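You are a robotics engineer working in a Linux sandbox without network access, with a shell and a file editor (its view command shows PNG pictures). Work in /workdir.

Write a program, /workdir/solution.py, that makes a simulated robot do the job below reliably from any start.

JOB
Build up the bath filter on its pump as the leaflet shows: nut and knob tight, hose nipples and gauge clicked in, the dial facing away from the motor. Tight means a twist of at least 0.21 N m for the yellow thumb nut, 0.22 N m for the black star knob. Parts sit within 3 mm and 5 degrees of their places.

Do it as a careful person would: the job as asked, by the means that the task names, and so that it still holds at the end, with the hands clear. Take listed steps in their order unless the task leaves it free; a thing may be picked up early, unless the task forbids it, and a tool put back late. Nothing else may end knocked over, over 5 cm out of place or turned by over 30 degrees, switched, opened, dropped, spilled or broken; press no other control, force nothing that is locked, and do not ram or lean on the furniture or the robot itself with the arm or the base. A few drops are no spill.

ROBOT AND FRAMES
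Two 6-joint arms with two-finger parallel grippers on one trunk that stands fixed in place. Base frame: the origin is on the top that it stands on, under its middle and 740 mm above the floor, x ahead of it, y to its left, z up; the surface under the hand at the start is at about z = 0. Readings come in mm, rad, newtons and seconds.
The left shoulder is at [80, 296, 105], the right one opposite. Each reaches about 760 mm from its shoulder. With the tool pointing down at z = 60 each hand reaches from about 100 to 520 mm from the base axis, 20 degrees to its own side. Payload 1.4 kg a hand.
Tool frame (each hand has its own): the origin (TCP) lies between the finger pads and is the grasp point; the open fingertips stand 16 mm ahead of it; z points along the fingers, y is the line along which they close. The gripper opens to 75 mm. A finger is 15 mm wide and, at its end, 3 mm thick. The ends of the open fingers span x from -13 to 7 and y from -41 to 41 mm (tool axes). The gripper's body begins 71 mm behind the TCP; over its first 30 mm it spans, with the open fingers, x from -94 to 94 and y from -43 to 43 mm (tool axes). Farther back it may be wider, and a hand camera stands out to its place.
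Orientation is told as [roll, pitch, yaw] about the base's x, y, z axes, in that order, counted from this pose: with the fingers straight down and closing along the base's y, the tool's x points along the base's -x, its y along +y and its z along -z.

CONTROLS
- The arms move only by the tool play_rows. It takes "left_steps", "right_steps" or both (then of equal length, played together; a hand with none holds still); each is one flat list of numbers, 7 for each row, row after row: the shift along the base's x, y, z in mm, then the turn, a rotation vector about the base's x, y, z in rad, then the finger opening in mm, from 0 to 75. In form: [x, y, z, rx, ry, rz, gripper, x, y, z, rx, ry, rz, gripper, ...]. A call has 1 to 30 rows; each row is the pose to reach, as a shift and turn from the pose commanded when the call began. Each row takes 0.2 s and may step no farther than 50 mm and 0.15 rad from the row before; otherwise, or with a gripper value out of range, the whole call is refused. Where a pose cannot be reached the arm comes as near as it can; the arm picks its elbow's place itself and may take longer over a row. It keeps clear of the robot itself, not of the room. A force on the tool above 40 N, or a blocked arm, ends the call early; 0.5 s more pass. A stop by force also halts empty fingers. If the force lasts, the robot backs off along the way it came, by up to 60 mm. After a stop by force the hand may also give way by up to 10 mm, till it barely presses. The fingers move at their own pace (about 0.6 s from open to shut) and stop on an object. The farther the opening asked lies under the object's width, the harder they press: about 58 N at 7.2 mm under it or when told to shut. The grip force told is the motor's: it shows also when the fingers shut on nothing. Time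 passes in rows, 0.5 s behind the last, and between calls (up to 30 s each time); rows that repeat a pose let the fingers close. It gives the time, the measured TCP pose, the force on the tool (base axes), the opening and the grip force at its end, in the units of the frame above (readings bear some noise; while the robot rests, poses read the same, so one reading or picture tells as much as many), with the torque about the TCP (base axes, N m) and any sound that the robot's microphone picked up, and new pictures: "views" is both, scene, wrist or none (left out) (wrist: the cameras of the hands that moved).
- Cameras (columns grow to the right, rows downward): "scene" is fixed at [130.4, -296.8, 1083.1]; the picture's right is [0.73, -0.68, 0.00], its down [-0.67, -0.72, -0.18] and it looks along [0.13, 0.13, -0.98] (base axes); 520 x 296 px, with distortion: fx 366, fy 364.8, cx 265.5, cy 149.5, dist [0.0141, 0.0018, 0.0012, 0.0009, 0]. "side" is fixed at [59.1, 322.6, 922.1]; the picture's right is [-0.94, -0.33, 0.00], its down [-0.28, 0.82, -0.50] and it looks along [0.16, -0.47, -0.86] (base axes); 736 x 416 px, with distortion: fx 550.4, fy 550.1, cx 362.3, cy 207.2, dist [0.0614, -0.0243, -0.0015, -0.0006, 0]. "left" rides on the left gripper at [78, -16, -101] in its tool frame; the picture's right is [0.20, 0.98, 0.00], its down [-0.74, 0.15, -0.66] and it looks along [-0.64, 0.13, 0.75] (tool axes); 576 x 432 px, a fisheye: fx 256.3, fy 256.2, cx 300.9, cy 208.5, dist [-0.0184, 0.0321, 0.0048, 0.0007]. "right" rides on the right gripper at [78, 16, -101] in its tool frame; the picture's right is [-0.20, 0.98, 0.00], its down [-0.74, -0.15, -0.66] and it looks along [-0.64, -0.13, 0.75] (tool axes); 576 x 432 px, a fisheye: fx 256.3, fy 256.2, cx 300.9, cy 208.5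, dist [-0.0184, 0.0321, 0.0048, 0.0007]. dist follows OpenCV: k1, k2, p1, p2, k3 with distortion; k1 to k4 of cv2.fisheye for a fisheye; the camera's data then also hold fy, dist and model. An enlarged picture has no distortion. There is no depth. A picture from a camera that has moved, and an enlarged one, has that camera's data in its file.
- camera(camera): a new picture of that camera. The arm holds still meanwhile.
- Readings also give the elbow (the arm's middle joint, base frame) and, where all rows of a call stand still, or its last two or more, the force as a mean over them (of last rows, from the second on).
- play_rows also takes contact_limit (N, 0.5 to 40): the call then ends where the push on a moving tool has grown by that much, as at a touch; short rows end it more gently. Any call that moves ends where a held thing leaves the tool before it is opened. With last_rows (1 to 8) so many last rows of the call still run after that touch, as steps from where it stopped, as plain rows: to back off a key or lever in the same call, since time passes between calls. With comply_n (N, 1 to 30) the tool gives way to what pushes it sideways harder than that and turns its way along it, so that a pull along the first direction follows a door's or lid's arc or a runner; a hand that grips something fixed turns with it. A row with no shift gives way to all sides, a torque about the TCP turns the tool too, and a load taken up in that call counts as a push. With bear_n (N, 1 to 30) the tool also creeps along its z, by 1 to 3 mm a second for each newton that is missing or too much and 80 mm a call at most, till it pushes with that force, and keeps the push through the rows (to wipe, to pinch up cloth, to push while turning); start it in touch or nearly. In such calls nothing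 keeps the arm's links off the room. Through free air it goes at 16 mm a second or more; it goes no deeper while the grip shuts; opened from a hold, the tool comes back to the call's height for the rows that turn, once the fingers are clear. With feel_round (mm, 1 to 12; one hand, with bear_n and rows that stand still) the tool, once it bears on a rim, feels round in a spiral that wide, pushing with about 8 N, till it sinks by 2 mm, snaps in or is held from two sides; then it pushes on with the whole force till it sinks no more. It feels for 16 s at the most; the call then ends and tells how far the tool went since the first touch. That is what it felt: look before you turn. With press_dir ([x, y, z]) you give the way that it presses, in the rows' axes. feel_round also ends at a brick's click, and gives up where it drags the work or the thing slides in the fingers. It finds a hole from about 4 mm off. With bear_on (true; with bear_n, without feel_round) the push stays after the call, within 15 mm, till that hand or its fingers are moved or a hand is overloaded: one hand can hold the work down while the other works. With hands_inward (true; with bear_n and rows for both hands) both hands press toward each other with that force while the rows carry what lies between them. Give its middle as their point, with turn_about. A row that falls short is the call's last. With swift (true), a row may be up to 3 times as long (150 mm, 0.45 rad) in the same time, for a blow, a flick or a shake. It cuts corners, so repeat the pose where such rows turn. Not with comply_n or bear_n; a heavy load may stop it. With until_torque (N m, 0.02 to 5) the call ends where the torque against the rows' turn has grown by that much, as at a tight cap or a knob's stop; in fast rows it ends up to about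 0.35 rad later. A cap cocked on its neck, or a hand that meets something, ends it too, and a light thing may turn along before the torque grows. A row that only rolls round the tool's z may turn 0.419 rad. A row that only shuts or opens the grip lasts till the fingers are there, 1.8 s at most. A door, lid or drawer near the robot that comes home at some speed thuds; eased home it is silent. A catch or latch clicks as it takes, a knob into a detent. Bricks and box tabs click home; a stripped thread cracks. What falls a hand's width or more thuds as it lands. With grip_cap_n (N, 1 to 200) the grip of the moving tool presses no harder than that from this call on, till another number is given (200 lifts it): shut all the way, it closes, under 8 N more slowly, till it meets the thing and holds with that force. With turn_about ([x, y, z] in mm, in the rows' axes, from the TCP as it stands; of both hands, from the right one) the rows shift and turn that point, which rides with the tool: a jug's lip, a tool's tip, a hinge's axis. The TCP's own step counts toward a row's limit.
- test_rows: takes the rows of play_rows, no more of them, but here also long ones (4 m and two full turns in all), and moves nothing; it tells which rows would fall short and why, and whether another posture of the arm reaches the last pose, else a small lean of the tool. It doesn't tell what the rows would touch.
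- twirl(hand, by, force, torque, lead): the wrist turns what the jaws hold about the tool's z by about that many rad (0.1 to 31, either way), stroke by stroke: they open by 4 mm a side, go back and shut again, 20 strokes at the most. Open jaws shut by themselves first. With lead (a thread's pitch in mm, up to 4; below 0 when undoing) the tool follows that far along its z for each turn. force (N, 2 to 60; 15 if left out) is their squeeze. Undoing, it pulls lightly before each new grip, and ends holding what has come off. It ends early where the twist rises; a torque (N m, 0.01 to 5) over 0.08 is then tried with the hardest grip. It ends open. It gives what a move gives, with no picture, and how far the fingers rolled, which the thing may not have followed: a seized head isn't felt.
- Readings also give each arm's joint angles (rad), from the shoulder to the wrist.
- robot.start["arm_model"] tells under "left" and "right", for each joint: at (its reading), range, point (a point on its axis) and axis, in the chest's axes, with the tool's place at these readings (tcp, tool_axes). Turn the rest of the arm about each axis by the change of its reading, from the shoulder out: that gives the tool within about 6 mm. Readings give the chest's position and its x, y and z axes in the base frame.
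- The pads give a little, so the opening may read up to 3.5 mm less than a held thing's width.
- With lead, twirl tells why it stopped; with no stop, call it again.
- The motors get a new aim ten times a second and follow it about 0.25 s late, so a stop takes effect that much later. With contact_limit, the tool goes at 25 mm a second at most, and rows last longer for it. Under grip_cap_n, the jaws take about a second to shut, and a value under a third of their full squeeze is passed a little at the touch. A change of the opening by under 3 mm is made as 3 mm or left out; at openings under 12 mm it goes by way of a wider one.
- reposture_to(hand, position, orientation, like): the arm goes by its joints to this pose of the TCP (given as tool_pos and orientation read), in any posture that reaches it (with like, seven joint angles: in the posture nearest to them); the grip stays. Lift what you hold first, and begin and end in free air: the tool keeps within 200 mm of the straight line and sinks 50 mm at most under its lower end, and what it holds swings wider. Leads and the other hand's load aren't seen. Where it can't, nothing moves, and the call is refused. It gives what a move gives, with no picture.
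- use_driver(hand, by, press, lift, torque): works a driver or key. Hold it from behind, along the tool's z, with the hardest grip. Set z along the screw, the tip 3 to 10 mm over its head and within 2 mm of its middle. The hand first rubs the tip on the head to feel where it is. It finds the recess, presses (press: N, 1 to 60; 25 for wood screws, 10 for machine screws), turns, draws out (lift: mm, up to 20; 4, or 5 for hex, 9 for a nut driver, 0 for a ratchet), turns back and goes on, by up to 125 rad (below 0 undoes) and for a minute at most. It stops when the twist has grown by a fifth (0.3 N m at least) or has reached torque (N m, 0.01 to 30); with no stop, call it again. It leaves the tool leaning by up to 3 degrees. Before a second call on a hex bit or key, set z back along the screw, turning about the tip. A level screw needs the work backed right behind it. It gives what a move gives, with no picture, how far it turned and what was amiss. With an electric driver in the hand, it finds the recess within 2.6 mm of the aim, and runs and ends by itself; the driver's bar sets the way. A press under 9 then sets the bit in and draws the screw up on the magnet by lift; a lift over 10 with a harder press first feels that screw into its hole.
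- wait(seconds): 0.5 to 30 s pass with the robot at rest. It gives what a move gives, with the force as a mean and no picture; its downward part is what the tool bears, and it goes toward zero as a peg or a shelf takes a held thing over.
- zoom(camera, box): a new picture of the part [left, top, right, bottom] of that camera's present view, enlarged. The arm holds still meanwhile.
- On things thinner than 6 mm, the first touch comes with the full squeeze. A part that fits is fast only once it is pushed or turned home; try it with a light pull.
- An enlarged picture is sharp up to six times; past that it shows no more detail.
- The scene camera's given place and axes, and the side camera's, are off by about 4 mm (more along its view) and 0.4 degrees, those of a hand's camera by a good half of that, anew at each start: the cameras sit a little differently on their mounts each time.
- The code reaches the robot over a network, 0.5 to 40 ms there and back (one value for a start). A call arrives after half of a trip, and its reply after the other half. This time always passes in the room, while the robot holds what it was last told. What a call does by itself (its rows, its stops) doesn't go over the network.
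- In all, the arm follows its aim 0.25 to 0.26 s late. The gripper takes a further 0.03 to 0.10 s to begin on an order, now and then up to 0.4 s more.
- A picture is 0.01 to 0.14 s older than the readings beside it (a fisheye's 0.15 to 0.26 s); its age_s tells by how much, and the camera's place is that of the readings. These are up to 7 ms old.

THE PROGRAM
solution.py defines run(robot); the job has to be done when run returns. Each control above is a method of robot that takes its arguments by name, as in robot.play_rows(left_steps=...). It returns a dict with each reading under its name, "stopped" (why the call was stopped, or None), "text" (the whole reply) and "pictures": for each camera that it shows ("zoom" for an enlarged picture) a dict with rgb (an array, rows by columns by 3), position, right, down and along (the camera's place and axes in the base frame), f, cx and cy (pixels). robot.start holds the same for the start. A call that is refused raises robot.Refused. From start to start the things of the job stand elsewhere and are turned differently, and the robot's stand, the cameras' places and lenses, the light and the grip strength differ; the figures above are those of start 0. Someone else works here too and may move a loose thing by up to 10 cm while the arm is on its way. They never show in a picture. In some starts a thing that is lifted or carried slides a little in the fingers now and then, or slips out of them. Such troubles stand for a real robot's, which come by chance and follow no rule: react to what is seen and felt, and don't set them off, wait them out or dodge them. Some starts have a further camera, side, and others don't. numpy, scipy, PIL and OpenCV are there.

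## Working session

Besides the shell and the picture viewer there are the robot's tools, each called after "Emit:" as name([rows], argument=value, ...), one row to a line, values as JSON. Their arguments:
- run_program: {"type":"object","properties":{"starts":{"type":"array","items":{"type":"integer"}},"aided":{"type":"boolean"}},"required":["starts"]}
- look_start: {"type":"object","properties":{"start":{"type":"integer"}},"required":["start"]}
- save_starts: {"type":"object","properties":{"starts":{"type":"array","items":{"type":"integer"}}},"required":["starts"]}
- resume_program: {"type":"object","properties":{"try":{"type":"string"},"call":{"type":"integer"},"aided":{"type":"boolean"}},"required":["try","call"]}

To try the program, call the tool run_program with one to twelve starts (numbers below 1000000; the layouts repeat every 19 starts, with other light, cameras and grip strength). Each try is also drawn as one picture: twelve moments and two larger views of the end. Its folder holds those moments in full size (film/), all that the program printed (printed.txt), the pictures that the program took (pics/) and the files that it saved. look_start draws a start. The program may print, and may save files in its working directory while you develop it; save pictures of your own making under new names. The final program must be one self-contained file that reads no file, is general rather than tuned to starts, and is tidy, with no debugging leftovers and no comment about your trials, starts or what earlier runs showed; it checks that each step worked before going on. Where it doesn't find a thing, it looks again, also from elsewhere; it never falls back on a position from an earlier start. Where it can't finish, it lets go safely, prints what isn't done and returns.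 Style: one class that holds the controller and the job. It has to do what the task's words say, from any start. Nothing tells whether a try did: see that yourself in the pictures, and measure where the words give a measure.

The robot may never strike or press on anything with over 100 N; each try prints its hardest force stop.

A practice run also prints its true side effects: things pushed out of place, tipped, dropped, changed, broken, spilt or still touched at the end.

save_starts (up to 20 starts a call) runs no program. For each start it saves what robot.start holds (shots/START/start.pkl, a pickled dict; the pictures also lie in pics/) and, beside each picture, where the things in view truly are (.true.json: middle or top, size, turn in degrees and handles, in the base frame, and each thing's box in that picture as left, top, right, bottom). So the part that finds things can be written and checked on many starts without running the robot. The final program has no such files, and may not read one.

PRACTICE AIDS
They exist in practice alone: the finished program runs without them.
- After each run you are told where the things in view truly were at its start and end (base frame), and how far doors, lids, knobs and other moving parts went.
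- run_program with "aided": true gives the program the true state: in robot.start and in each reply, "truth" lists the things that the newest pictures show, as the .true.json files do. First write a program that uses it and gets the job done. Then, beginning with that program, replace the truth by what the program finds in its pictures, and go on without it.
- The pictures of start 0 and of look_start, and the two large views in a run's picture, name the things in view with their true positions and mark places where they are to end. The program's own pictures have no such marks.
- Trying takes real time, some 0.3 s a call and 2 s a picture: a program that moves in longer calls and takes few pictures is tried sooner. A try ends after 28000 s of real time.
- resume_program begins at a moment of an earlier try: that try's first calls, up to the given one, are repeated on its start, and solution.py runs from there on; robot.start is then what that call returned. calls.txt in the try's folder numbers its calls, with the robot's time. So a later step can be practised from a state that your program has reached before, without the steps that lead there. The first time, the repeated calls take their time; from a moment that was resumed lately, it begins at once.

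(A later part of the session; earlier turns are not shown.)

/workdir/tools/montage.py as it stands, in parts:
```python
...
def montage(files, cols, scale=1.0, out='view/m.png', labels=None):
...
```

```bash
cd /workdir && ls -la . dev tools runs | head -80
```

```text
.:
total 44
drwxr-xr-x  9 agent agent 4096 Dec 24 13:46 .
drwxr-xr-x 22 root  root  4096 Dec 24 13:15 ..
drwxr-xr-x  2 agent agent 4096 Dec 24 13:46 dev
drwxr-xr-x  2 agent agent 4096 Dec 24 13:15 pics
drwxr-xr-x  8 agent agent 4096 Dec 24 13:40 runs
drwxr-xr-x 21 agent agent 4096 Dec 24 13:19 shots
-rw-r--r--  1 agent agent 1452 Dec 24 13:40 solution.py
drwxr-xr-x  3 agent agent 4096 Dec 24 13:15 start0
drwxr-xr-x  3 agent agent 4096 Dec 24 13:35 tools
drwxr-xr-x  2 agent agent 4096 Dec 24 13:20 view

dev:
total 28
drwxr-xr-x 2 agent agent  4096 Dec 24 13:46 .
drwxr-xr-x 9 agent agent  4096 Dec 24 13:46 ..
-rw-r--r-- 1 agent agent  5866 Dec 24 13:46 p1_math.py
-rw-r--r-- 1 agent agent 10882 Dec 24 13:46 p2_vision.py

runs:
total 32
drwxr-xr-x 8 agent agent 4096 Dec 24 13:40 .
drwxr-xr-x 9 agent agent 4096 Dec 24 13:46 ..
drwxr-xr-x 4 agent agent 4096 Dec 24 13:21 002_start0
drwxr-xr-x 3 agent agent 4096 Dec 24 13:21 003_start17
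drwxr-xr-x 4 agent agent 4096 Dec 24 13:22 004_start17
drwxr-xr-x 4 agent agent 4096 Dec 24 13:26 005_start12
drwxr-xr-x 4 agent agent 4096 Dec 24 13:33 006_start12
drwxr-xr-x 4 agent agent 4096 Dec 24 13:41 007_start12

tools:
total 32
drwxr-xr-x 3 agent agent 4096 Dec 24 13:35 .
drwxr-xr-x 9 agent agent 4096 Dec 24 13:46 ..
drwxr-xr-x 2 agent agent 4096 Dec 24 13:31 __pycache__
-rw-r--r-- 1 agent agent 2471 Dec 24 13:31 base.py
-rw-r--r-- 1 agent agent 2409 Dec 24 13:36 fit0.py
-rw-r--r-- 1 agent agent 2035 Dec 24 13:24 kin.py
-rw-r--r-- 1 agent agent  917 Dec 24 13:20 montage.py
-rw-r--r-- 1 agent agent 1933 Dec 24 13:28 vis0.py
```

```bash
cd /workdir && cat dev/p1_math.py dev/p2_vision.py
```

```text
"""Builds up the bath filter on its pump, as the leaflet shows.

Lengths are in mm and angles in rad. A pose is a 4 x 4 matrix in the base frame.
"""
from types import SimpleNamespace

import cv2
import numpy as np
from scipy import ndimage
from scipy.spatial.transform import Rotation

DEG = np.pi / 180
UP = np.array([0.0, 0.0, 1.0])
HANDS = ("left", "right")


# Poses

def rotation(vector):
    return Rotation.from_rotvec(vector).as_matrix()


def rotvec(matrix):
    return Rotation.from_matrix(matrix).as_rotvec()


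def pose(place=(0, 0, 0), axes=np.eye(3)):
    result = np.eye(4)
    result[:3, :3], result[:3, 3] = axes, place
    return result


def flat_pose(x, y, z, yaw):
    return pose((x, y, z), rotation(UP * yaw))


def invert(frame):
    return pose(-frame[:3, :3].T @ frame[:3, 3], frame[:3, :3].T)


def carry(frame, points):
    return np.asarray(points, float) @ frame[:3, :3].T + frame[:3, 3]


def nudged(frame, step):
    """The frame shifted by step[:3] and turned about its own origin by step[3:]."""
    return pose(frame[:3, 3] + step[:3], rotation(step[3:]) @ frame[:3, :3])


def shifted(frame, shift):
    return pose(frame[:3, 3] + shift, frame[:3, :3])


def swung(frame, about, turn):
    """The frame turned by a rotation vector about a point."""
    spin = rotation(turn)
    return pose(about + spin @ (frame[:3, 3] - about), spin @ frame[:3, :3])


def step_between(start, end):
    return np.r_[end[:3, 3] - start[:3, 3], rotvec(end[:3, :3] @ start[:3, :3].T)]


def lever(arm):
    """Maps a small step of a body to the step of its point that lies `arm` away."""
    result = np.eye(6)
    result[:3, 3:] = np.cross(np.eye(3), arm).T
    return result


def both(axes):
    return np.kron(np.eye(2), axes)


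def unit(vector):
    return vector / (np.linalg.norm(vector, axis=-1, keepdims=True) + 1e-12)


def bearing(vector):
    return np.arctan2(vector[1], vector[0])


def heading(yaw):
    return np.array([np.cos(yaw), np.sin(yaw), 0.0])


def wrapped(angle, period=2 * np.pi):
    return (angle + period / 2) % period - period / 2


def tool_axes(yaw, lean):
    """Fingers closing level, leaning from straight down toward the heading `yaw`."""
    return rotation(UP * yaw) @ rotation([0, -lean, 0]) @ np.diag([-1.0, 1.0, -1.0])


# The arm: swing, shoulder, elbow, wrist pitch, wrist yaw and roll

SHOULDER = (20.0, 105.0)
UPPER_ARM = 264.0
FOREARM = (245.0, 60.0)
WRIST_LINK = 74.05
WRIST_TO_TCP = np.array([44.07, 0.0, 166.3])
LEVEL_TOOL = np.array([[0.0, 0, 1], [0, 1, 0], [-1, 0, 0]])
JOINT_RANGE = np.array([[-2.58, 2.58], [-1.535, 2.05], [0.04, 3.05], [-1.535, 1.535],
                        [-1.535, 1.535], [-2.055, 2.055]])


def forward(foot, joints):
    """The tool's pose, and a point on each joint's axis with that axis."""
    swing, shoulder, elbow, pitch, yaw, roll = joints
    out, side = heading(swing), heading(swing + np.pi / 2)
    slope = shoulder + elbow - np.pi / 2
    points = [foot, foot + SHOULDER[0] * out + SHOULDER[1] * UP]
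    points.append(points[1] + UPPER_ARM * (np.sin(shoulder) * out + np.cos(shoulder) * UP))
    points.append(points[2] + FOREARM[0] * (np.cos(slope) * out - np.sin(slope) * UP)
                  + FOREARM[1] * (np.sin(slope) * out + np.cos(slope) * UP))
    ahead = np.cos(slope + pitch) * out - np.sin(slope + pitch) * UP
    above = np.sin(slope + pitch) * out + np.cos(slope + pitch) * UP
    wrist = points[3] + WRIST_LINK * ahead
    along = np.cos(yaw) * ahead - np.sin(yaw) * side
    across = np.sin(yaw) * ahead + np.cos(yaw) * side
    axes = np.array([np.sin(roll) * across - np.cos(roll) * above,
                     np.cos(roll) * across + np.sin(roll) * above, along]).T
    return (pose(wrist + axes @ WRIST_TO_TCP, axes), np.array(points + [wrist, wrist]),
            np.array([UP, side, side, side, -above, along]))


def inverse(foot, tool):
    """The joint angles for a pose of the tool; None beyond the arm's length."""
    wrist = tool[:3, 3] - tool[:3, :3] @ WRIST_TO_TCP - foot
    swing = bearing(wrist)
    out, side = heading(swing), heading(swing + np.pi / 2)
    along = tool[:3, 2]
    dip = np.arctan2(-along[2], along @ out)
    yaw = -np.arcsin(np.clip(along @ side, -1, 1))
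    above = np.sin(dip) * out + np.cos(dip) * UP
    roll = np.arctan2(tool[:3, 1] @ above, -tool[:3, 0] @ above)
    reach = wrist @ out - SHOULDER[0] - WRIST_LINK * np.cos(dip)
    rise = wrist[2] - SHOULDER[1] + WRIST_LINK * np.sin(dip)
    forearm = np.hypot(*FOREARM)
    cosine = (reach ** 2 + rise ** 2 - UPPER_ARM ** 2 - forearm ** 2) / (2 * UPPER_ARM * forearm)
    if abs(cosine) > 0.995:
        return None
    bend = np.arccos(cosine)
    shoulder = np.arctan2(reach, rise) - np.arctan2(forearm * np.sin(bend), UPPER_ARM + forearm * cosine)
    elbow = bend + np.arctan2(FOREARM[1], FOREARM[0])
    return np.array([swing, shoulder, elbow, dip - (shoulder + elbow - np.pi / 2), yaw, roll])


def joint_room(joints):
    """How far the joints stay from their limits; below 0 where the pose is out of reach."""
    if joints is None:
        return -1.0
    return min((joints - JOINT_RANGE[:, 0]).min(), (JOINT_RANGE[:, 1] - joints).min())


def joint_errors(foot, joints):
    """Maps an arm's unknowns (six zero errors, three gives under weight) to joint errors."""
    tool, points, axes = forward(foot, joints)
    centres = np.array([points[1:3].mean(0), points[2:4].mean(0), points[4], points[4] + 70 * tool[:3, 2]])
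    weights = np.array([15.0, 10.0, 8.0, 7.0])
    result = np.c_[np.eye(6), np.zeros((6, 3))]
    for k in range(3):
        arms = np.cross(centres[k:] - points[k + 1], -UP) @ axes[k + 1]
        result[k + 1, 6 + k] = weights[k:] @ arms / 1000
    return result


def jacobian(foot, joints, point):
    _, points, axes = forward(foot, joints)
    return np.vstack([np.cross(axes, point - points).T, axes.T])


# Cameras

def camera_pose(picture):
    u, _, vt = np.linalg.svd(np.array([picture["right"], picture["down"], picture["along"]], float).T)
    return pose(picture["position"], u @ vt)


def project(lens, camera, points):
    """Pixels of points in the base frame; points behind the camera land far outside."""
    x, y, z = carry(invert(camera), np.atleast_2d(points)).T
    if lens.get("model") == "fisheye":
        radius = np.hypot(x, y) + 1e-9
        angle = np.arctan2(radius, z)
        gain = angle * np.polyval(np.r_[lens["dist"][::-1], 1], np.minimum(angle, 1.4) ** 2) / radius
        x, y = x * gain, y * gain
    else:
        x, y = np.clip([x, y] / np.maximum(z, 1.0), -8, 8)
        if lens.get("model") == "radial":
            k1, k2, p1, p2, k3 = lens["dist"]
            r2 = np.minimum(x * x + y * y, 1.5)
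            gain = 1 + k1 * r2 + k2 * r2 ** 2 + k3 * r2 ** 3
            x, y = (x * gain + 2 * p1 * x * y + p2 * (r2 + 2 * x * x),
                    y * gain + 2 * p2 * x * y + p1 * (r2 + 2 * y * y))
    return np.c_[lens["f"] * x + lens["cx"], lens.get("fy", lens["f"]) * y + lens["cy"]]


def sample(image, pixels):
    pixels = np.asarray(pixels, np.float32)
    grid = pixels if pixels.ndim == 3 else pixels[None]
    values = cv2.remap(image, grid[..., 0], grid[..., 1], cv2.INTER_LINEAR, borderMode=cv2.BORDER_REPLICATE)
    return values if pixels.ndim == 3 else values[0]


def within(image, pixels, margin=2):
    limit = np.array(image.shape[1::-1]) - 1 - margin
    return ((pixels >= margin) & (pixels <= limit)).all(-1)


def tones(rgb, blur=1.0):
    """Log brightness and two log colour ratios: edges in them hardly depend on the light."""
    r, g, b = np.log(cv2.GaussianBlur(rgb.astype(np.float32), (0, 0), blur) + 20).transpose(2, 0, 1)
    return np.dstack([(r + g + b) / 3, 1.2 * (r - b), 1.2 * (g - (r + b) / 2)])


# Shapes. A piece is a turned profile of (height, radius) with an optional bore and lobes.

def piece(profile, frame=np.eye(4), bore=0.0, lobes=0, depth=0.0, clear=False):
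    return SimpleNamespace(profile=np.array(profile, float), frame=frame, bore=bore, lobes=lobes,
                           depth=depth, clear=clear)


def ring(centre, radius, count, lobes=0, depth=0.0):
    """Points of a level ring with their tangents."""
    angle = (np.arange(count) + 0.5) * 2 * np.pi / count
    curve = [(radius + depth * np.cos(lobes * a))[:, None] * np.c_[np.cos(a), np.sin(a), 0 * a]
             for a in (angle, angle + 1e-3)]
    return np.c_[curve[0] + centre, unit(curve[1] - curve[0])]


def line(start, end, count):
    start, end = np.array(start, float), np.array(end, float)
    share = (np.arange(count)[:, None] + 0.5) / count
    return np.c_[start + share * (end - start), np.tile(unit(end - start), (count, 1))]


def moved_edges(frame, edges):
    return np.c_[carry(frame, edges[:, :3]), edges[:, 3:] @ frame[:3, :3].T]


def inside(pieces, points):
    result = np.zeros(points.shape[:-1], bool)
    for part in pieces:
        if not part.clear:
            x, y, z = np.moveaxis(carry(invert(part.frame), points), -1, 0)
            wall = np.interp(z, *part.profile.T) + part.depth * np.cos(part.lobes * np.arctan2(y, x))
            radius = np.hypot(x, y)
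            result |= ((z > part.profile[0, 0] + 0.05) & (z < part.profile[-1, 0] - 0.05)
                       & (radius < wall - 0.1) & (radius > part.bore - 1e-9))
    return result


def outline(pieces, eye):
    """The edges of a shape that are seen from `eye`, all in the shape's frame."""
    edges = []
    for part in pieces:
        own = []
        seen_from = carry(invert(part.frame), eye)
        for height, radius in part.profile:
            own.append(ring(UP * height, radius, int(16 + 2 * radius), part.lobes, part.depth))
        if part.bore:
            own += [ring(UP * height, part.bore, int(16 + 2 * part.bore)) for height in part.profile[[0, -1], 0]]
        for (low, r0), (high, r1) in zip(part.profile[:-1], part.profile[1:]):
            if high - low > 2.5 and not part.lobes:
                taper = (r1 - r0) / (high - low)
                cosine = (r0 + taper * (seen_from[2] - low)) / (np.hypot(*seen_from[:2]) + 1e-9)
                if abs(cosine) < 0.95:
                    for sign in (-1, 1):
                        out = heading(bearing(seen_from) + sign * np.arccos(cosine))
                        own.append(line(r0 * out + low * UP, r1 * out + high * UP, int(2 + (high - low) / 2)))
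        edges.append(moved_edges(part.frame, np.vstack(own)))
    edges = np.vstack(edges)
    sight = unit(eye - edges[:, :3])
    rays = edges[:, None, :3] + sight[:, None] * np.geomspace(0.7, 70, 24)[:, None]
    return edges[~inside(pieces, rays).any(1)]


def hull_points(pieces):
    """Points that span each piece."""
    return [carry(part.frame, np.vstack([ring(UP * height, radius + part.depth, 16)[:, :3]
                                         for height, radius in part.profile])) for part in pieces]


# Fitting a shape to the edges in a picture

def cover(view, solids, margin=1.5):
    """Marks as hidden what the convex solids (points in the base frame) cover in the view."""
    for points in solids:
        depth = carry(invert(view.camera), points)[:, 2]
        if depth.max() < 5:
            continue
        pixels = project(view.lens, view.camera, points[depth >= 5])
        hull = cv2.convexHull(np.round(pixels).astype(np.int32))
        cv2.fillConvexPoly(view.hidden, hull, 1)
        width = 2 * margin * view.lens["f"] / max(np.median(depth), 60)
        cv2.polylines(view.hidden, [hull], True, 1, int(width + 2))


def seen_edges(view, edges_of, frame):
    """A shape's visible edge points: in the base frame, as pixels, and their normals there."""
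    edges = moved_edges(frame, edges_of(carry(invert(frame), view.camera[:3, 3])))
    pixels = project(view.lens, view.camera, edges[:, :3])
    along = unit(project(view.lens, view.camera, edges[:, :3] + 0.05 * edges[:, 3:]) - pixels)
    keep = within(view.hidden, pixels, 4) & (sample(view.hidden, pixels) == 0)
    return edges[keep, :3], pixels[keep], np.c_[along[:, 1], -along[:, 0]][keep]


def nearest_edges(view, pixels, normals, reach):
    """How far along each normal the best edge lies, and how distinct it is (0 to 1)."""
    steps = np.arange(-reach - 2, reach + 2.01, max(0.5, reach / 14))
    along = np.c_[-normals[:, 1], normals[:, 0]]
    scan = pixels[:, None] + steps[:, None] * normals[:, None]
    profile = sum(sample(view.tones, scan + side * along[:, None]) for side in (-2, 0, 2)) / 3
    slope = np.linalg.norm(np.gradient(profile, steps, axis=1), axis=2)
    peak = (slope >= np.roll(slope, 1, 1)) & (slope >= np.roll(slope, -1, 1))
    merit = peak * np.minimum(slope, 0.03 + 0.3 * slope) * np.exp(-0.5 * (steps / (0.7 * reach + 0.5)) ** 2)
    best = merit[:, 1:-1].argmax(1) + 1
    before, top, after = (slope[np.arange(len(best)), best + k] for k in (-1, 0, 1))
    fine = np.clip(0.5 * (before - after) / np.minimum(before - 2 * top + after, -1e-9), -1, 1)
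    return steps[best] + fine * (steps[1] - steps[0]), np.clip(top / view.grain - 1, 0, 2) / 2


def best_shift(view, pixels, normals, reach):
    """The shift in pixels at which most of the edge points fall on edges that run their way."""
    stride = max(1.0, reach / 24)
    if stride not in view.slopes:
        smooth = cv2.GaussianBlur(view.tones, (0, 0), 0.7 * stride)
        dy, dx = np.gradient(smooth, axis=(0, 1))
        view.slopes[stride] = np.dstack([(dx * dx).sum(2), (dx * dy).sum(2), (dy * dy).sum(2)]) * (1 + stride ** 2 / 2)
    span = np.arange(-reach, reach + 0.01, stride)
    shifts = np.stack(np.meshgrid(span, span), -1).reshape(-1, 2)
    pick = np.linspace(0, len(pixels) - 1, min(len(pixels), 140)).astype(int)
    xx, xy, yy = np.moveaxis(sample(view.slopes[stride], shifts[:, None] + pixels[pick]), -1, 0)
    nx, ny = normals[pick].T
    across = xx * nx * nx + 2 * xy * nx * ny + yy * ny * ny
    merit = np.maximum(2 * across - xx - yy, 0)
    merit = (merit / (merit + 0.03 ** 2)).mean(1) * (1 - 0.1 * (shifts ** 2).sum(1) / reach ** 2)
    return shifts[merit.argmax()], merit.max()


def fit(view, edges_of, guess, spread, search=0.0, reach=2.5):
    """Fits a shape's pose to a view, from a guess with a 6 x 6 covariance.

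    It first slides the outline by up to `search` mm and then follows edges within `reach` mm.
    """
    scale = view.lens["f"] / np.linalg.norm(guess[:3, 3] - view.camera[:3, 3])
    prior = np.linalg.inv(spread)
    result = SimpleNamespace(pose=guess, step=np.zeros(6), spread=spread, support=0.0, count=0, surprise=0.0)
    ranges = np.maximum(np.geomspace(reach, 0.4, 6) * scale, 1.5)
    for turn, span in enumerate(np.r_[[2.0] * bool(search), ranges]):
        points, pixels, normals = seen_edges(view, edges_of, result.pose)
        if len(points) < 15:
            result.support = 0.0
            return result
        if search and turn == 0:
            offset = normals @ best_shift(view, pixels, normals, np.ceil(search * scale))[0]
            distinct = np.ones(len(points))
        else:
            offset, distinct = nearest_edges(view, pixels, normals, span)
        target = (pixels * normals).sum(1) + offset
        local = carry(invert(result.pose), points)
        noise = max(0.4, 0.08 * scale) * np.sqrt(max(len(points) / 40, 1))
        for again in range(3):
            points = carry(result.pose, local)
            miss = (project(view.lens, view.camera, points) * normals).sum(1) - target
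            pull = np.stack([(project(view.lens, view.camera, points + 0.01 * axis) * normals).sum(1)
                             - target - miss for axis in np.eye(3)], 1) / 0.01
            slopes = np.c_[pull, np.cross(points - result.pose[:3, 3], pull)]
            width = np.inf if search and turn == 0 else max(span / (2 + again), 0.6)
            weight = distinct / (1 + (miss / width) ** 2) ** 2 / noise ** 2
            if search and turn == 0:
                weight = weight / 25
            information = slopes.T @ (weight[:, None] * slopes) + prior
            result.step = result.step - np.linalg.solve(information, slopes.T @ (weight * miss) + prior @ result.step)
            result.pose = nudged(guess, result.step)
    result.spread = np.linalg.inv(information)
    result.count = len(points)
    result.support = float(np.mean(distinct * (np.abs(miss) < max(0.9, 0.25 * scale))))
    result.surprise = float(np.sqrt(result.step @ prior @ result.step))
    return result


def make_view(picture, camera):
    shades = tones(picture["rgb"])
    grain = np.median(np.linalg.norm(np.diff(shades, axis=1), axis=2))
    return SimpleNamespace(lens=picture, camera=camera, tones=shades, grain=float(np.clip(grain, 0.004, 0.012)),
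                           hidden=np.zeros(shades.shape[:2], np.uint8), slopes={})
```

```bash
cd /workdir && cat tools/base.py && cat solution.py && cat tools/montage.py
```

```text
import numpy as np, pickle, time, os
from scipy.spatial.transform import Rotation as Ro
D0=np.diag([-1.,1,-1])
def rot(v): return Ro.from_rotvec(v).as_matrix()
def rvec(R): return Ro.from_matrix(R).as_rotvec()
def rpy2R(o): return Ro.from_euler('xyz',o).as_matrix()@D0
def ori(yaw,lean,roll=0):
    return rot([0,0,np.radians(yaw)])@rot([0,-np.radians(lean),0])@D0@rot([0,0,np.radians(roll)])
np.set_printoptions(precision=2,suppress=True,linewidth=200)
class B:
    def __init__(s,robot):
        s.r=robot; s.last=robot.start; s.g={'left':75,'right':75}; s.log=[]
    def pose(s,h): return np.array(s.last[h+'_tool_pos']),rpy2R(s.last[h+'_orientation'])
    def rows(s,h,rows,**k):
        s.last=s.r.play_rows(**{h+'_steps':[float(x) for r in rows for x in r]},**k)
        if s.last['stopped']: print('STOP',s.last['stopped'])
        return s.last
    def rel(s,h,d,w=(0,0,0),g=None,v=40,extra=0,**k):
        d=np.array(d,float); w=np.array(w,float)
        if g is not None: s.g[h]=g
        n=int(max(1,np.ceil(np.linalg.norm(d)/v),np.ceil(np.linalg.norm(w)/0.14)))
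        return s.rows(h,[[*(d*min(1,i/n)),*(w*min(1,i/n)),s.g[h]] for i in range(1,n+1+extra)],**k)
    def go(s,h,p,R,n=1,verbose=True,**k):
        for i in range(n):
            p0,R0=s.pose(h)
            s.rel(h,np.array(p)-p0,rvec(R@R0.T),**k)
            p0,R0=s.pose(h)
            if verbose: print('  go',i,'err',p0-p,np.degrees(rvec(R0@R.T)),'F',s.last[h+'_force'],'t',s.last['t'])
    def cam(s,c,tag=''):
        r=s.r.camera(camera=c); s.log.append((tag,dict(s.last,pictures=r['pictures']))); return r['pictures'][c]
    def zoom(s,c,box,tag=''):
        r=s.r.zoom(camera=c,box=[float(b) for b in box]); s.log.append((tag,dict(s.last,pictures=r['pictures']))); return r['pictures']['zoom']
    def save(s,n='log.pkl'): pickle.dump(s.log,open(n,'wb'))
from vis0 import proj,campose
def toolcam(b,h):
    p,R=b.pose(h); s=1 if h=='right' else -1
    pic=dict(b.r.start['pictures'][h])
    p0=np.array(b.r.start[h+'_tool_pos']); R0=rpy2R(b.r.start[h+'_orientation']); c,Rc=campose(pic)
    return pic,(p+R@R0.T@(c-p0),R@R0.T@Rc)
def zoomat(b,cam,P,rad,tag=''):
    pic,pose=toolcam(b,cam) if cam in('left','right') else (b.r.start['pictures'][cam],None)
    P=np.array(P,float); c=(pose or campose(pic))[0]
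    uv=proj(pic,P,pose)[0]; r=pic['f']*rad/np.linalg.norm(P-c); H,W=pic['rgb'].shape[:2]
    return b.zoom(cam,[max(0,uv[0]-r),max(0,uv[1]-r),min(W,uv[0]+r),min(H,uv[1]+r)],tag)
import sys; sys.path.insert(0,'/workdir/tools')
from base import *
def run(robot):
    b=B(robot); h='right'
    b.go(h,[330,-330,230],ori(0,30),1,False)
    C=campose(robot.start['pictures']['scene'])[0]
    P=np.array([380,-520,340.])
    d=(P-C)/np.linalg.norm(P-C)
    z=np.cross(d,np.cross([1,-0.5,0],d)); z/=np.linalg.norm(z)
    b.go(h,P,ori(-30,80),1,False)
    R=np.c_[np.cross(-d,z),-d,z]
    b.go(h,P,R,3,True,g=0,extra=3)
    zoomat(b,'scene',P-z*100-R[:,0]*20,150,'y')
    zoomat(b,'scene',P-z*30-R[:,0]*20,70,'y')
    b.go(h,P,ori(-30,80),1,False,g=0)
    b.go(h,[330,-330,230],ori(0,30),1,False)
    for g in (0,20,46,75):
        b.rel(h,[0,0,0],g=g,extra=4); b.zoom(h,[200,130,400,260],'fing')
    for name,p in (('sleeve',[422,-277,40]),('lid',[340,-349,7]),('red',[416,-401,9]),('gauge',[527,-516,10]),('knob',[162,-394,15]),('nut',[100,-484,7])):
        p=np.array(p,float); v=p[:2]-[60,-300]; yaw=np.degrees(np.arctan2(v[1],v[0])); r=np.linalg.norm(v); e=np.r_[v/r,0]
        for (off,zz,lean) in {'sleeve':[(-70,90,20),(0,130,15)],'lid':[(-60,40,25),(0,50,0)],'red':[(-10,40,20),(40,60,0)],'gauge':[(-10,45,30),(-50,35,30)],'knob':[(10,70,-10),(0,45,0)],'nut':[(10,40,0)]}[name]:
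            t=p*[1,1,0]+e*off
            b.go(h,t+[0,0,125],ori(yaw,max(lean,5)),1,False)
            b.go(h,t+[0,0,zz],ori(yaw,lean),2,False)
            zoomat(b,h,p,60 if name=='sleeve' else 42,name)
        b.rel(h,[0,0,125-zz+5])
    b.save()
import sys, cv2, numpy as np
def montage(files, cols, scale=1.0, out='view/m.png', labels=None):
    ims=[]
    for i,f in enumerate(files):
        im=cv2.imread(f) if isinstance(f,str) else f.copy()
        if im is None: im=np.zeros((100,100,3),np.uint8)
        im=cv2.resize(im,None,fx=scale,fy=scale,interpolation=cv2.INTER_CUBIC if scale>1 else cv2.INTER_AREA)
        t=labels[i] if labels else (f[-28:] if isinstance(f,str) else str(i))
        cv2.putText(im,t,(4,14),cv2.FONT_HERSHEY_SIMPLEX,0.45,(0,255,255),1)
        ims.append(im)
    h=max(i.shape[0] for i in ims); w=max(i.shape[1] for i in ims)
    rows=(len(ims)+cols-1)//cols
    M=np.zeros((rows*h,cols*w,3),np.uint8)
    for k,im in enumerate(ims):
        r,c=divmod(k,cols); M[r*h:r*h+im.shape[0],c*w:c*w+im.shape[1]]=im
    cv2.imwrite(out,M)
if __name__=='__main__':
    montage(sys.argv[4:],int(sys.argv[2]),float(sys.argv[3]),sys.argv[1])
```

```bash
cd /workdir && python3 -c "
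import pickle,numpy as np,cv2,sys
sys.path.insert(0,'tools')
from montage import montage
L=pickle.load(open('runs/007_start12/log.pkl','rb'))
for i,(t,r) in enumerate(L):
    p=list(r['pictures'].values())[0]
    print(i,t,{k:(v if k!='rgb' else v.shape) for k,v in p.items()} if i in (0,2,6) else '')
ims=[list(r['pictures'].values())[0]['rgb'][:,:,::-1].copy() for t,r in L[6:]]
montage(ims,4,0.8,'view/m.png',[str(i+6)+t for i,(t,r) in enumerate(L[6:])])
s=pickle.load(open('shots/0/start.pkl','rb'))
print(s.keys())
for k,p in s['pictures'].items(): print(k,{k:(v if k!='rgb' else v.shape) for k,v in p.items()})
"; cat shots/12/pics/000_scene.true.json | head -60
```

```text
0 y {'position': array([ -96. ,  -56.2, 1129.8]), 'right': array([-0.1782, -0.984 ,  0.    ]), 'down': array([-0.9282,  0.1682, -0.3318]), 'along': array([ 0.3265, -0.0591, -0.9434]), 'f': 1019.5, 'cx': -149.8, 'cy': 318.1, 'age_s': 0.04, 'rgb': (295, 520, 3)}
1 y 
2 fing {'position': array([ 212.4, -311.9,  279.3]), 'right': array([0.1779, 0.9793, 0.0968]), 'down': array([ 0.3104, -0.1493,  0.9388]), 'along': array([ 0.9338, -0.137 , -0.3305]), 'f': 674.6, 'cx': 290.8, 'cy': 328.1, 'age_s': 0.212, 'rgb': (576, 576, 3)}
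3 fing 
4 fing 
5 fing 
6 sleeve {'position': array([ 243.1, -272.2,  156.6]), 'right': array([0.1287, 0.9893, 0.0685]), 'down': array([ 0.4798, -0.1226,  0.8687]), 'along': array([ 0.8678, -0.079 , -0.4905]), 'f': 948.2, 'cx': 237.2, 'cy': 363.9, 'age_s': 0.221, 'rgb': (576, 576, 3)}
7 sleeve 
8 lid 
9 lid 
10 red 
11 red 
12 gauge 
13 gauge 
14 knob 
15 knob 
16 nut 
dict_keys(['stopped', 'text', 't', 'left_tool_pos', 'left_orientation', 'left_force', 'left_wrist_torque', 'left_grip_width', 'left_finger_force', 'left_joint angles', 'left_elbow', 'right_tool_pos', 'right_orientation', 'right_force', 'right_wrist_torque', 'right_grip_width', 'right_finger_force', 'right_joint angles', 'right_elbow', 'chest position', 'chest axes', 'pictures', 'arm_model'])
scene {'position': array([ 130.4, -296.8, 1083.1]), 'right': array([ 0.7304, -0.683 ,  0.    ]), 'down': array([-0.6715, -0.718 , -0.1832]), 'along': array([ 0.1251,  0.1338, -0.9831]), 'f': 366.0, 'cx': 265.5, 'cy': 149.5, 'fy': 364.8, 'dist': array([0.0141, 0.0018, 0.0012, 0.0009, 0.    ]), 'model': 'radial', 'age_s': 0.102, 'rgb': (296, 520, 3)}
right {'position': array([ 321.4, -281. ,  229.9]), 'right': array([0.2054, 0.9787, 0.0043]), 'down': array([ 0.7352, -0.1573,  0.6594]), 'along': array([ 0.646 , -0.1322, -0.7518]), 'f': 256.3, 'cx': 300.9, 'cy': 208.5, 'fy': 256.2, 'dist': array([-0.0184,  0.0321,  0.0048,  0.0007]), 'model': 'fisheye', 'age_s': 0.173, 'rgb': (432, 576, 3)}
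left {'position': array([220.9, 226.7, 233.8]), 'right': array([-0.2001,  0.9797, -0.0032]), 'down': array([0.7411, 0.1535, 0.6536]), 'along': array([ 0.6409,  0.1284, -0.7568]), 'f': 256.3, 'cx': 300.9, 'cy': 208.5, 'fy': 256.2, 'dist': array([-0.0184,  0.0321,  0.0048,  0.0007]), 'model': 'fisheye', 'age_s': 0.246, 'rgb': (432, 576, 3)}
side {'position': array([ 59.1, 322.6, 922.1]), 'right': array([-0.9449, -0.3273,  0.    ]), 'down': array([-0.2831,  0.8172, -0.502 ]), 'along': array([ 0.1643, -0.4743, -0.8649]), 'f': 550.4, 'cx': 362.3, 'cy': 207.2, 'fy': 550.1, 'dist': array([ 0.0614, -0.0243, -0.0015, -0.0006,  0.    ]), 'model': 'radial', 'age_s': 0.096, 'rgb': (416, 736, 3)}
{"time_s": 0.0, "things": [{"name": "blue filter grid", "centre": [317.0, 189.0, 4.0], "size": [46.0, 44.0, 8.0], "yaw": 49.0, "tilt": 0, "foot_top_z": [0.0, 8.0], "box": [150, 153, 165, 168]}, {"name": "white filter disc", "centre": [234.0, 88.0, 4.0], "size": [46.0, 44.0, 8.0], "yaw": 102.0, "tilt": 0, "foot_top_z": [0.0, 8.0], "box": [187, 174, 203, 190]}, {"name": "blue filter grid", "centre": [91.0, -128.0, 4.0], "size": [46.0, 44.0, 8.0], "yaw": 2.0, "tilt": 0, "foot_top_z": [0.0, 8.0], "box": [270, 208, 286, 225]}, {"name": "black carbon disc", "centre": [365.0, 1.0, 4.0], "size": [46.0, 44.0, 8.0], "yaw": 90.0, "tilt": 0, "foot_top_z": [0.0, 8.0], "box": [211, 128, 226, 143]}, {"name": "blue filter grid", "centre": [193.0, -38.0, 4.0], "size": [46.0, 44.0, 8.0], "yaw": 47.0, "tilt": 0, "foot_top_z": [0.0, 8.0], "box": [232, 180, 248, 196]}, {"name": "steel press plate", "centre": [189.0, -165.0, 4.0], "size": [46.0, 44.0, 8.0], "yaw": -141.0, "tilt": 0, "foot_top_z": [0.0, 8.0], "box": [275, 173, 292, 190]}, {"name": "clear filter sleeve", "centre": [422.0, -277.0, 40.0], "size": [59.0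, 58.0, 80.0], "yaw": 170.0, "tilt": 0, "foot_top_z": [0.0, 80.0], "box": [295, 84, 316, 113]}, {"name": "grey filter lid", "centre": [340.0, -349.0, 7.0], "size": [59.0, 59.0, 14.0], "yaw": 2.0, "tilt": 0, "foot_top_z": [0.0, 14.0], "box": [324, 115, 329, 132]}, {"name": "yellow thumb nut", "centre": [100.0, -484.0, 7.0], "size": [31.0, 31.0, 14.0], "yaw": 107.0, "tilt": 0, "foot_top_z": [0.0, 14.0], "box": [393, 186, 405, 197]}, {"name": "black star knob", "centre": [162.0, -394.0, 15.0], "size": [34.0, 34.0, 29.0], "yaw": -65.0, "tilt": 0, "foot_top_z": [0.0, 29.0], "box": [360, 168, 371, 181]}, {"name": "red hose nipple", "centre": [416.0, -401.0, 9.0], "size": [19.0, 19.0, 54.0], "yaw": 67.0, "tilt": 91, "foot_top_z": [-2.0, 20.0]}, {"name": "blue hose nipple", "centre": [214.0, -252.0, 9.0], "size": [19.0, 19.0, 54.0], "yaw": 175.0, "tilt": 91, "foot_top_z": [-2.0, 20.0], "box": [302, 163, 320, 171]}, {"name": "pressure gauge", "centre": [527.0, -516.0, 10.0], "size": [40.0, 20.0, 66.0], "yaw": -72.0, "tilt": 90, "foot_top_z": [0.0, 20.0], "box": [364, 54, 380, 73]}, {"name": "filter leaflet", "centre": [575.0, -175.0, 133.0], "size": [420.0, 193.0, 265.0], "yaw": -88.0, "tilt": 0, "foot_top_z": [0.0, 265.0], "box": [180, -1, 335, 105]}, {"name": "fittings holder", "centre": [278.0, -555.0, 12.0], "size": [50.0, 160.0, 23.0], "yaw": -90.0, "tilt": 0, "foot_top_z": [0.0, 23.0], "box": [389, 104, 423, 158]}, {"name": "green lens", "centre": [328.0, -713.0, 23.0], "size": [46.0, 46.0, 2.0], "yaw": -90.0, "tilt": 0, "foot_top_z": [22.0, 24.0], "box": [444, 99, 459, 113]}]}
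```

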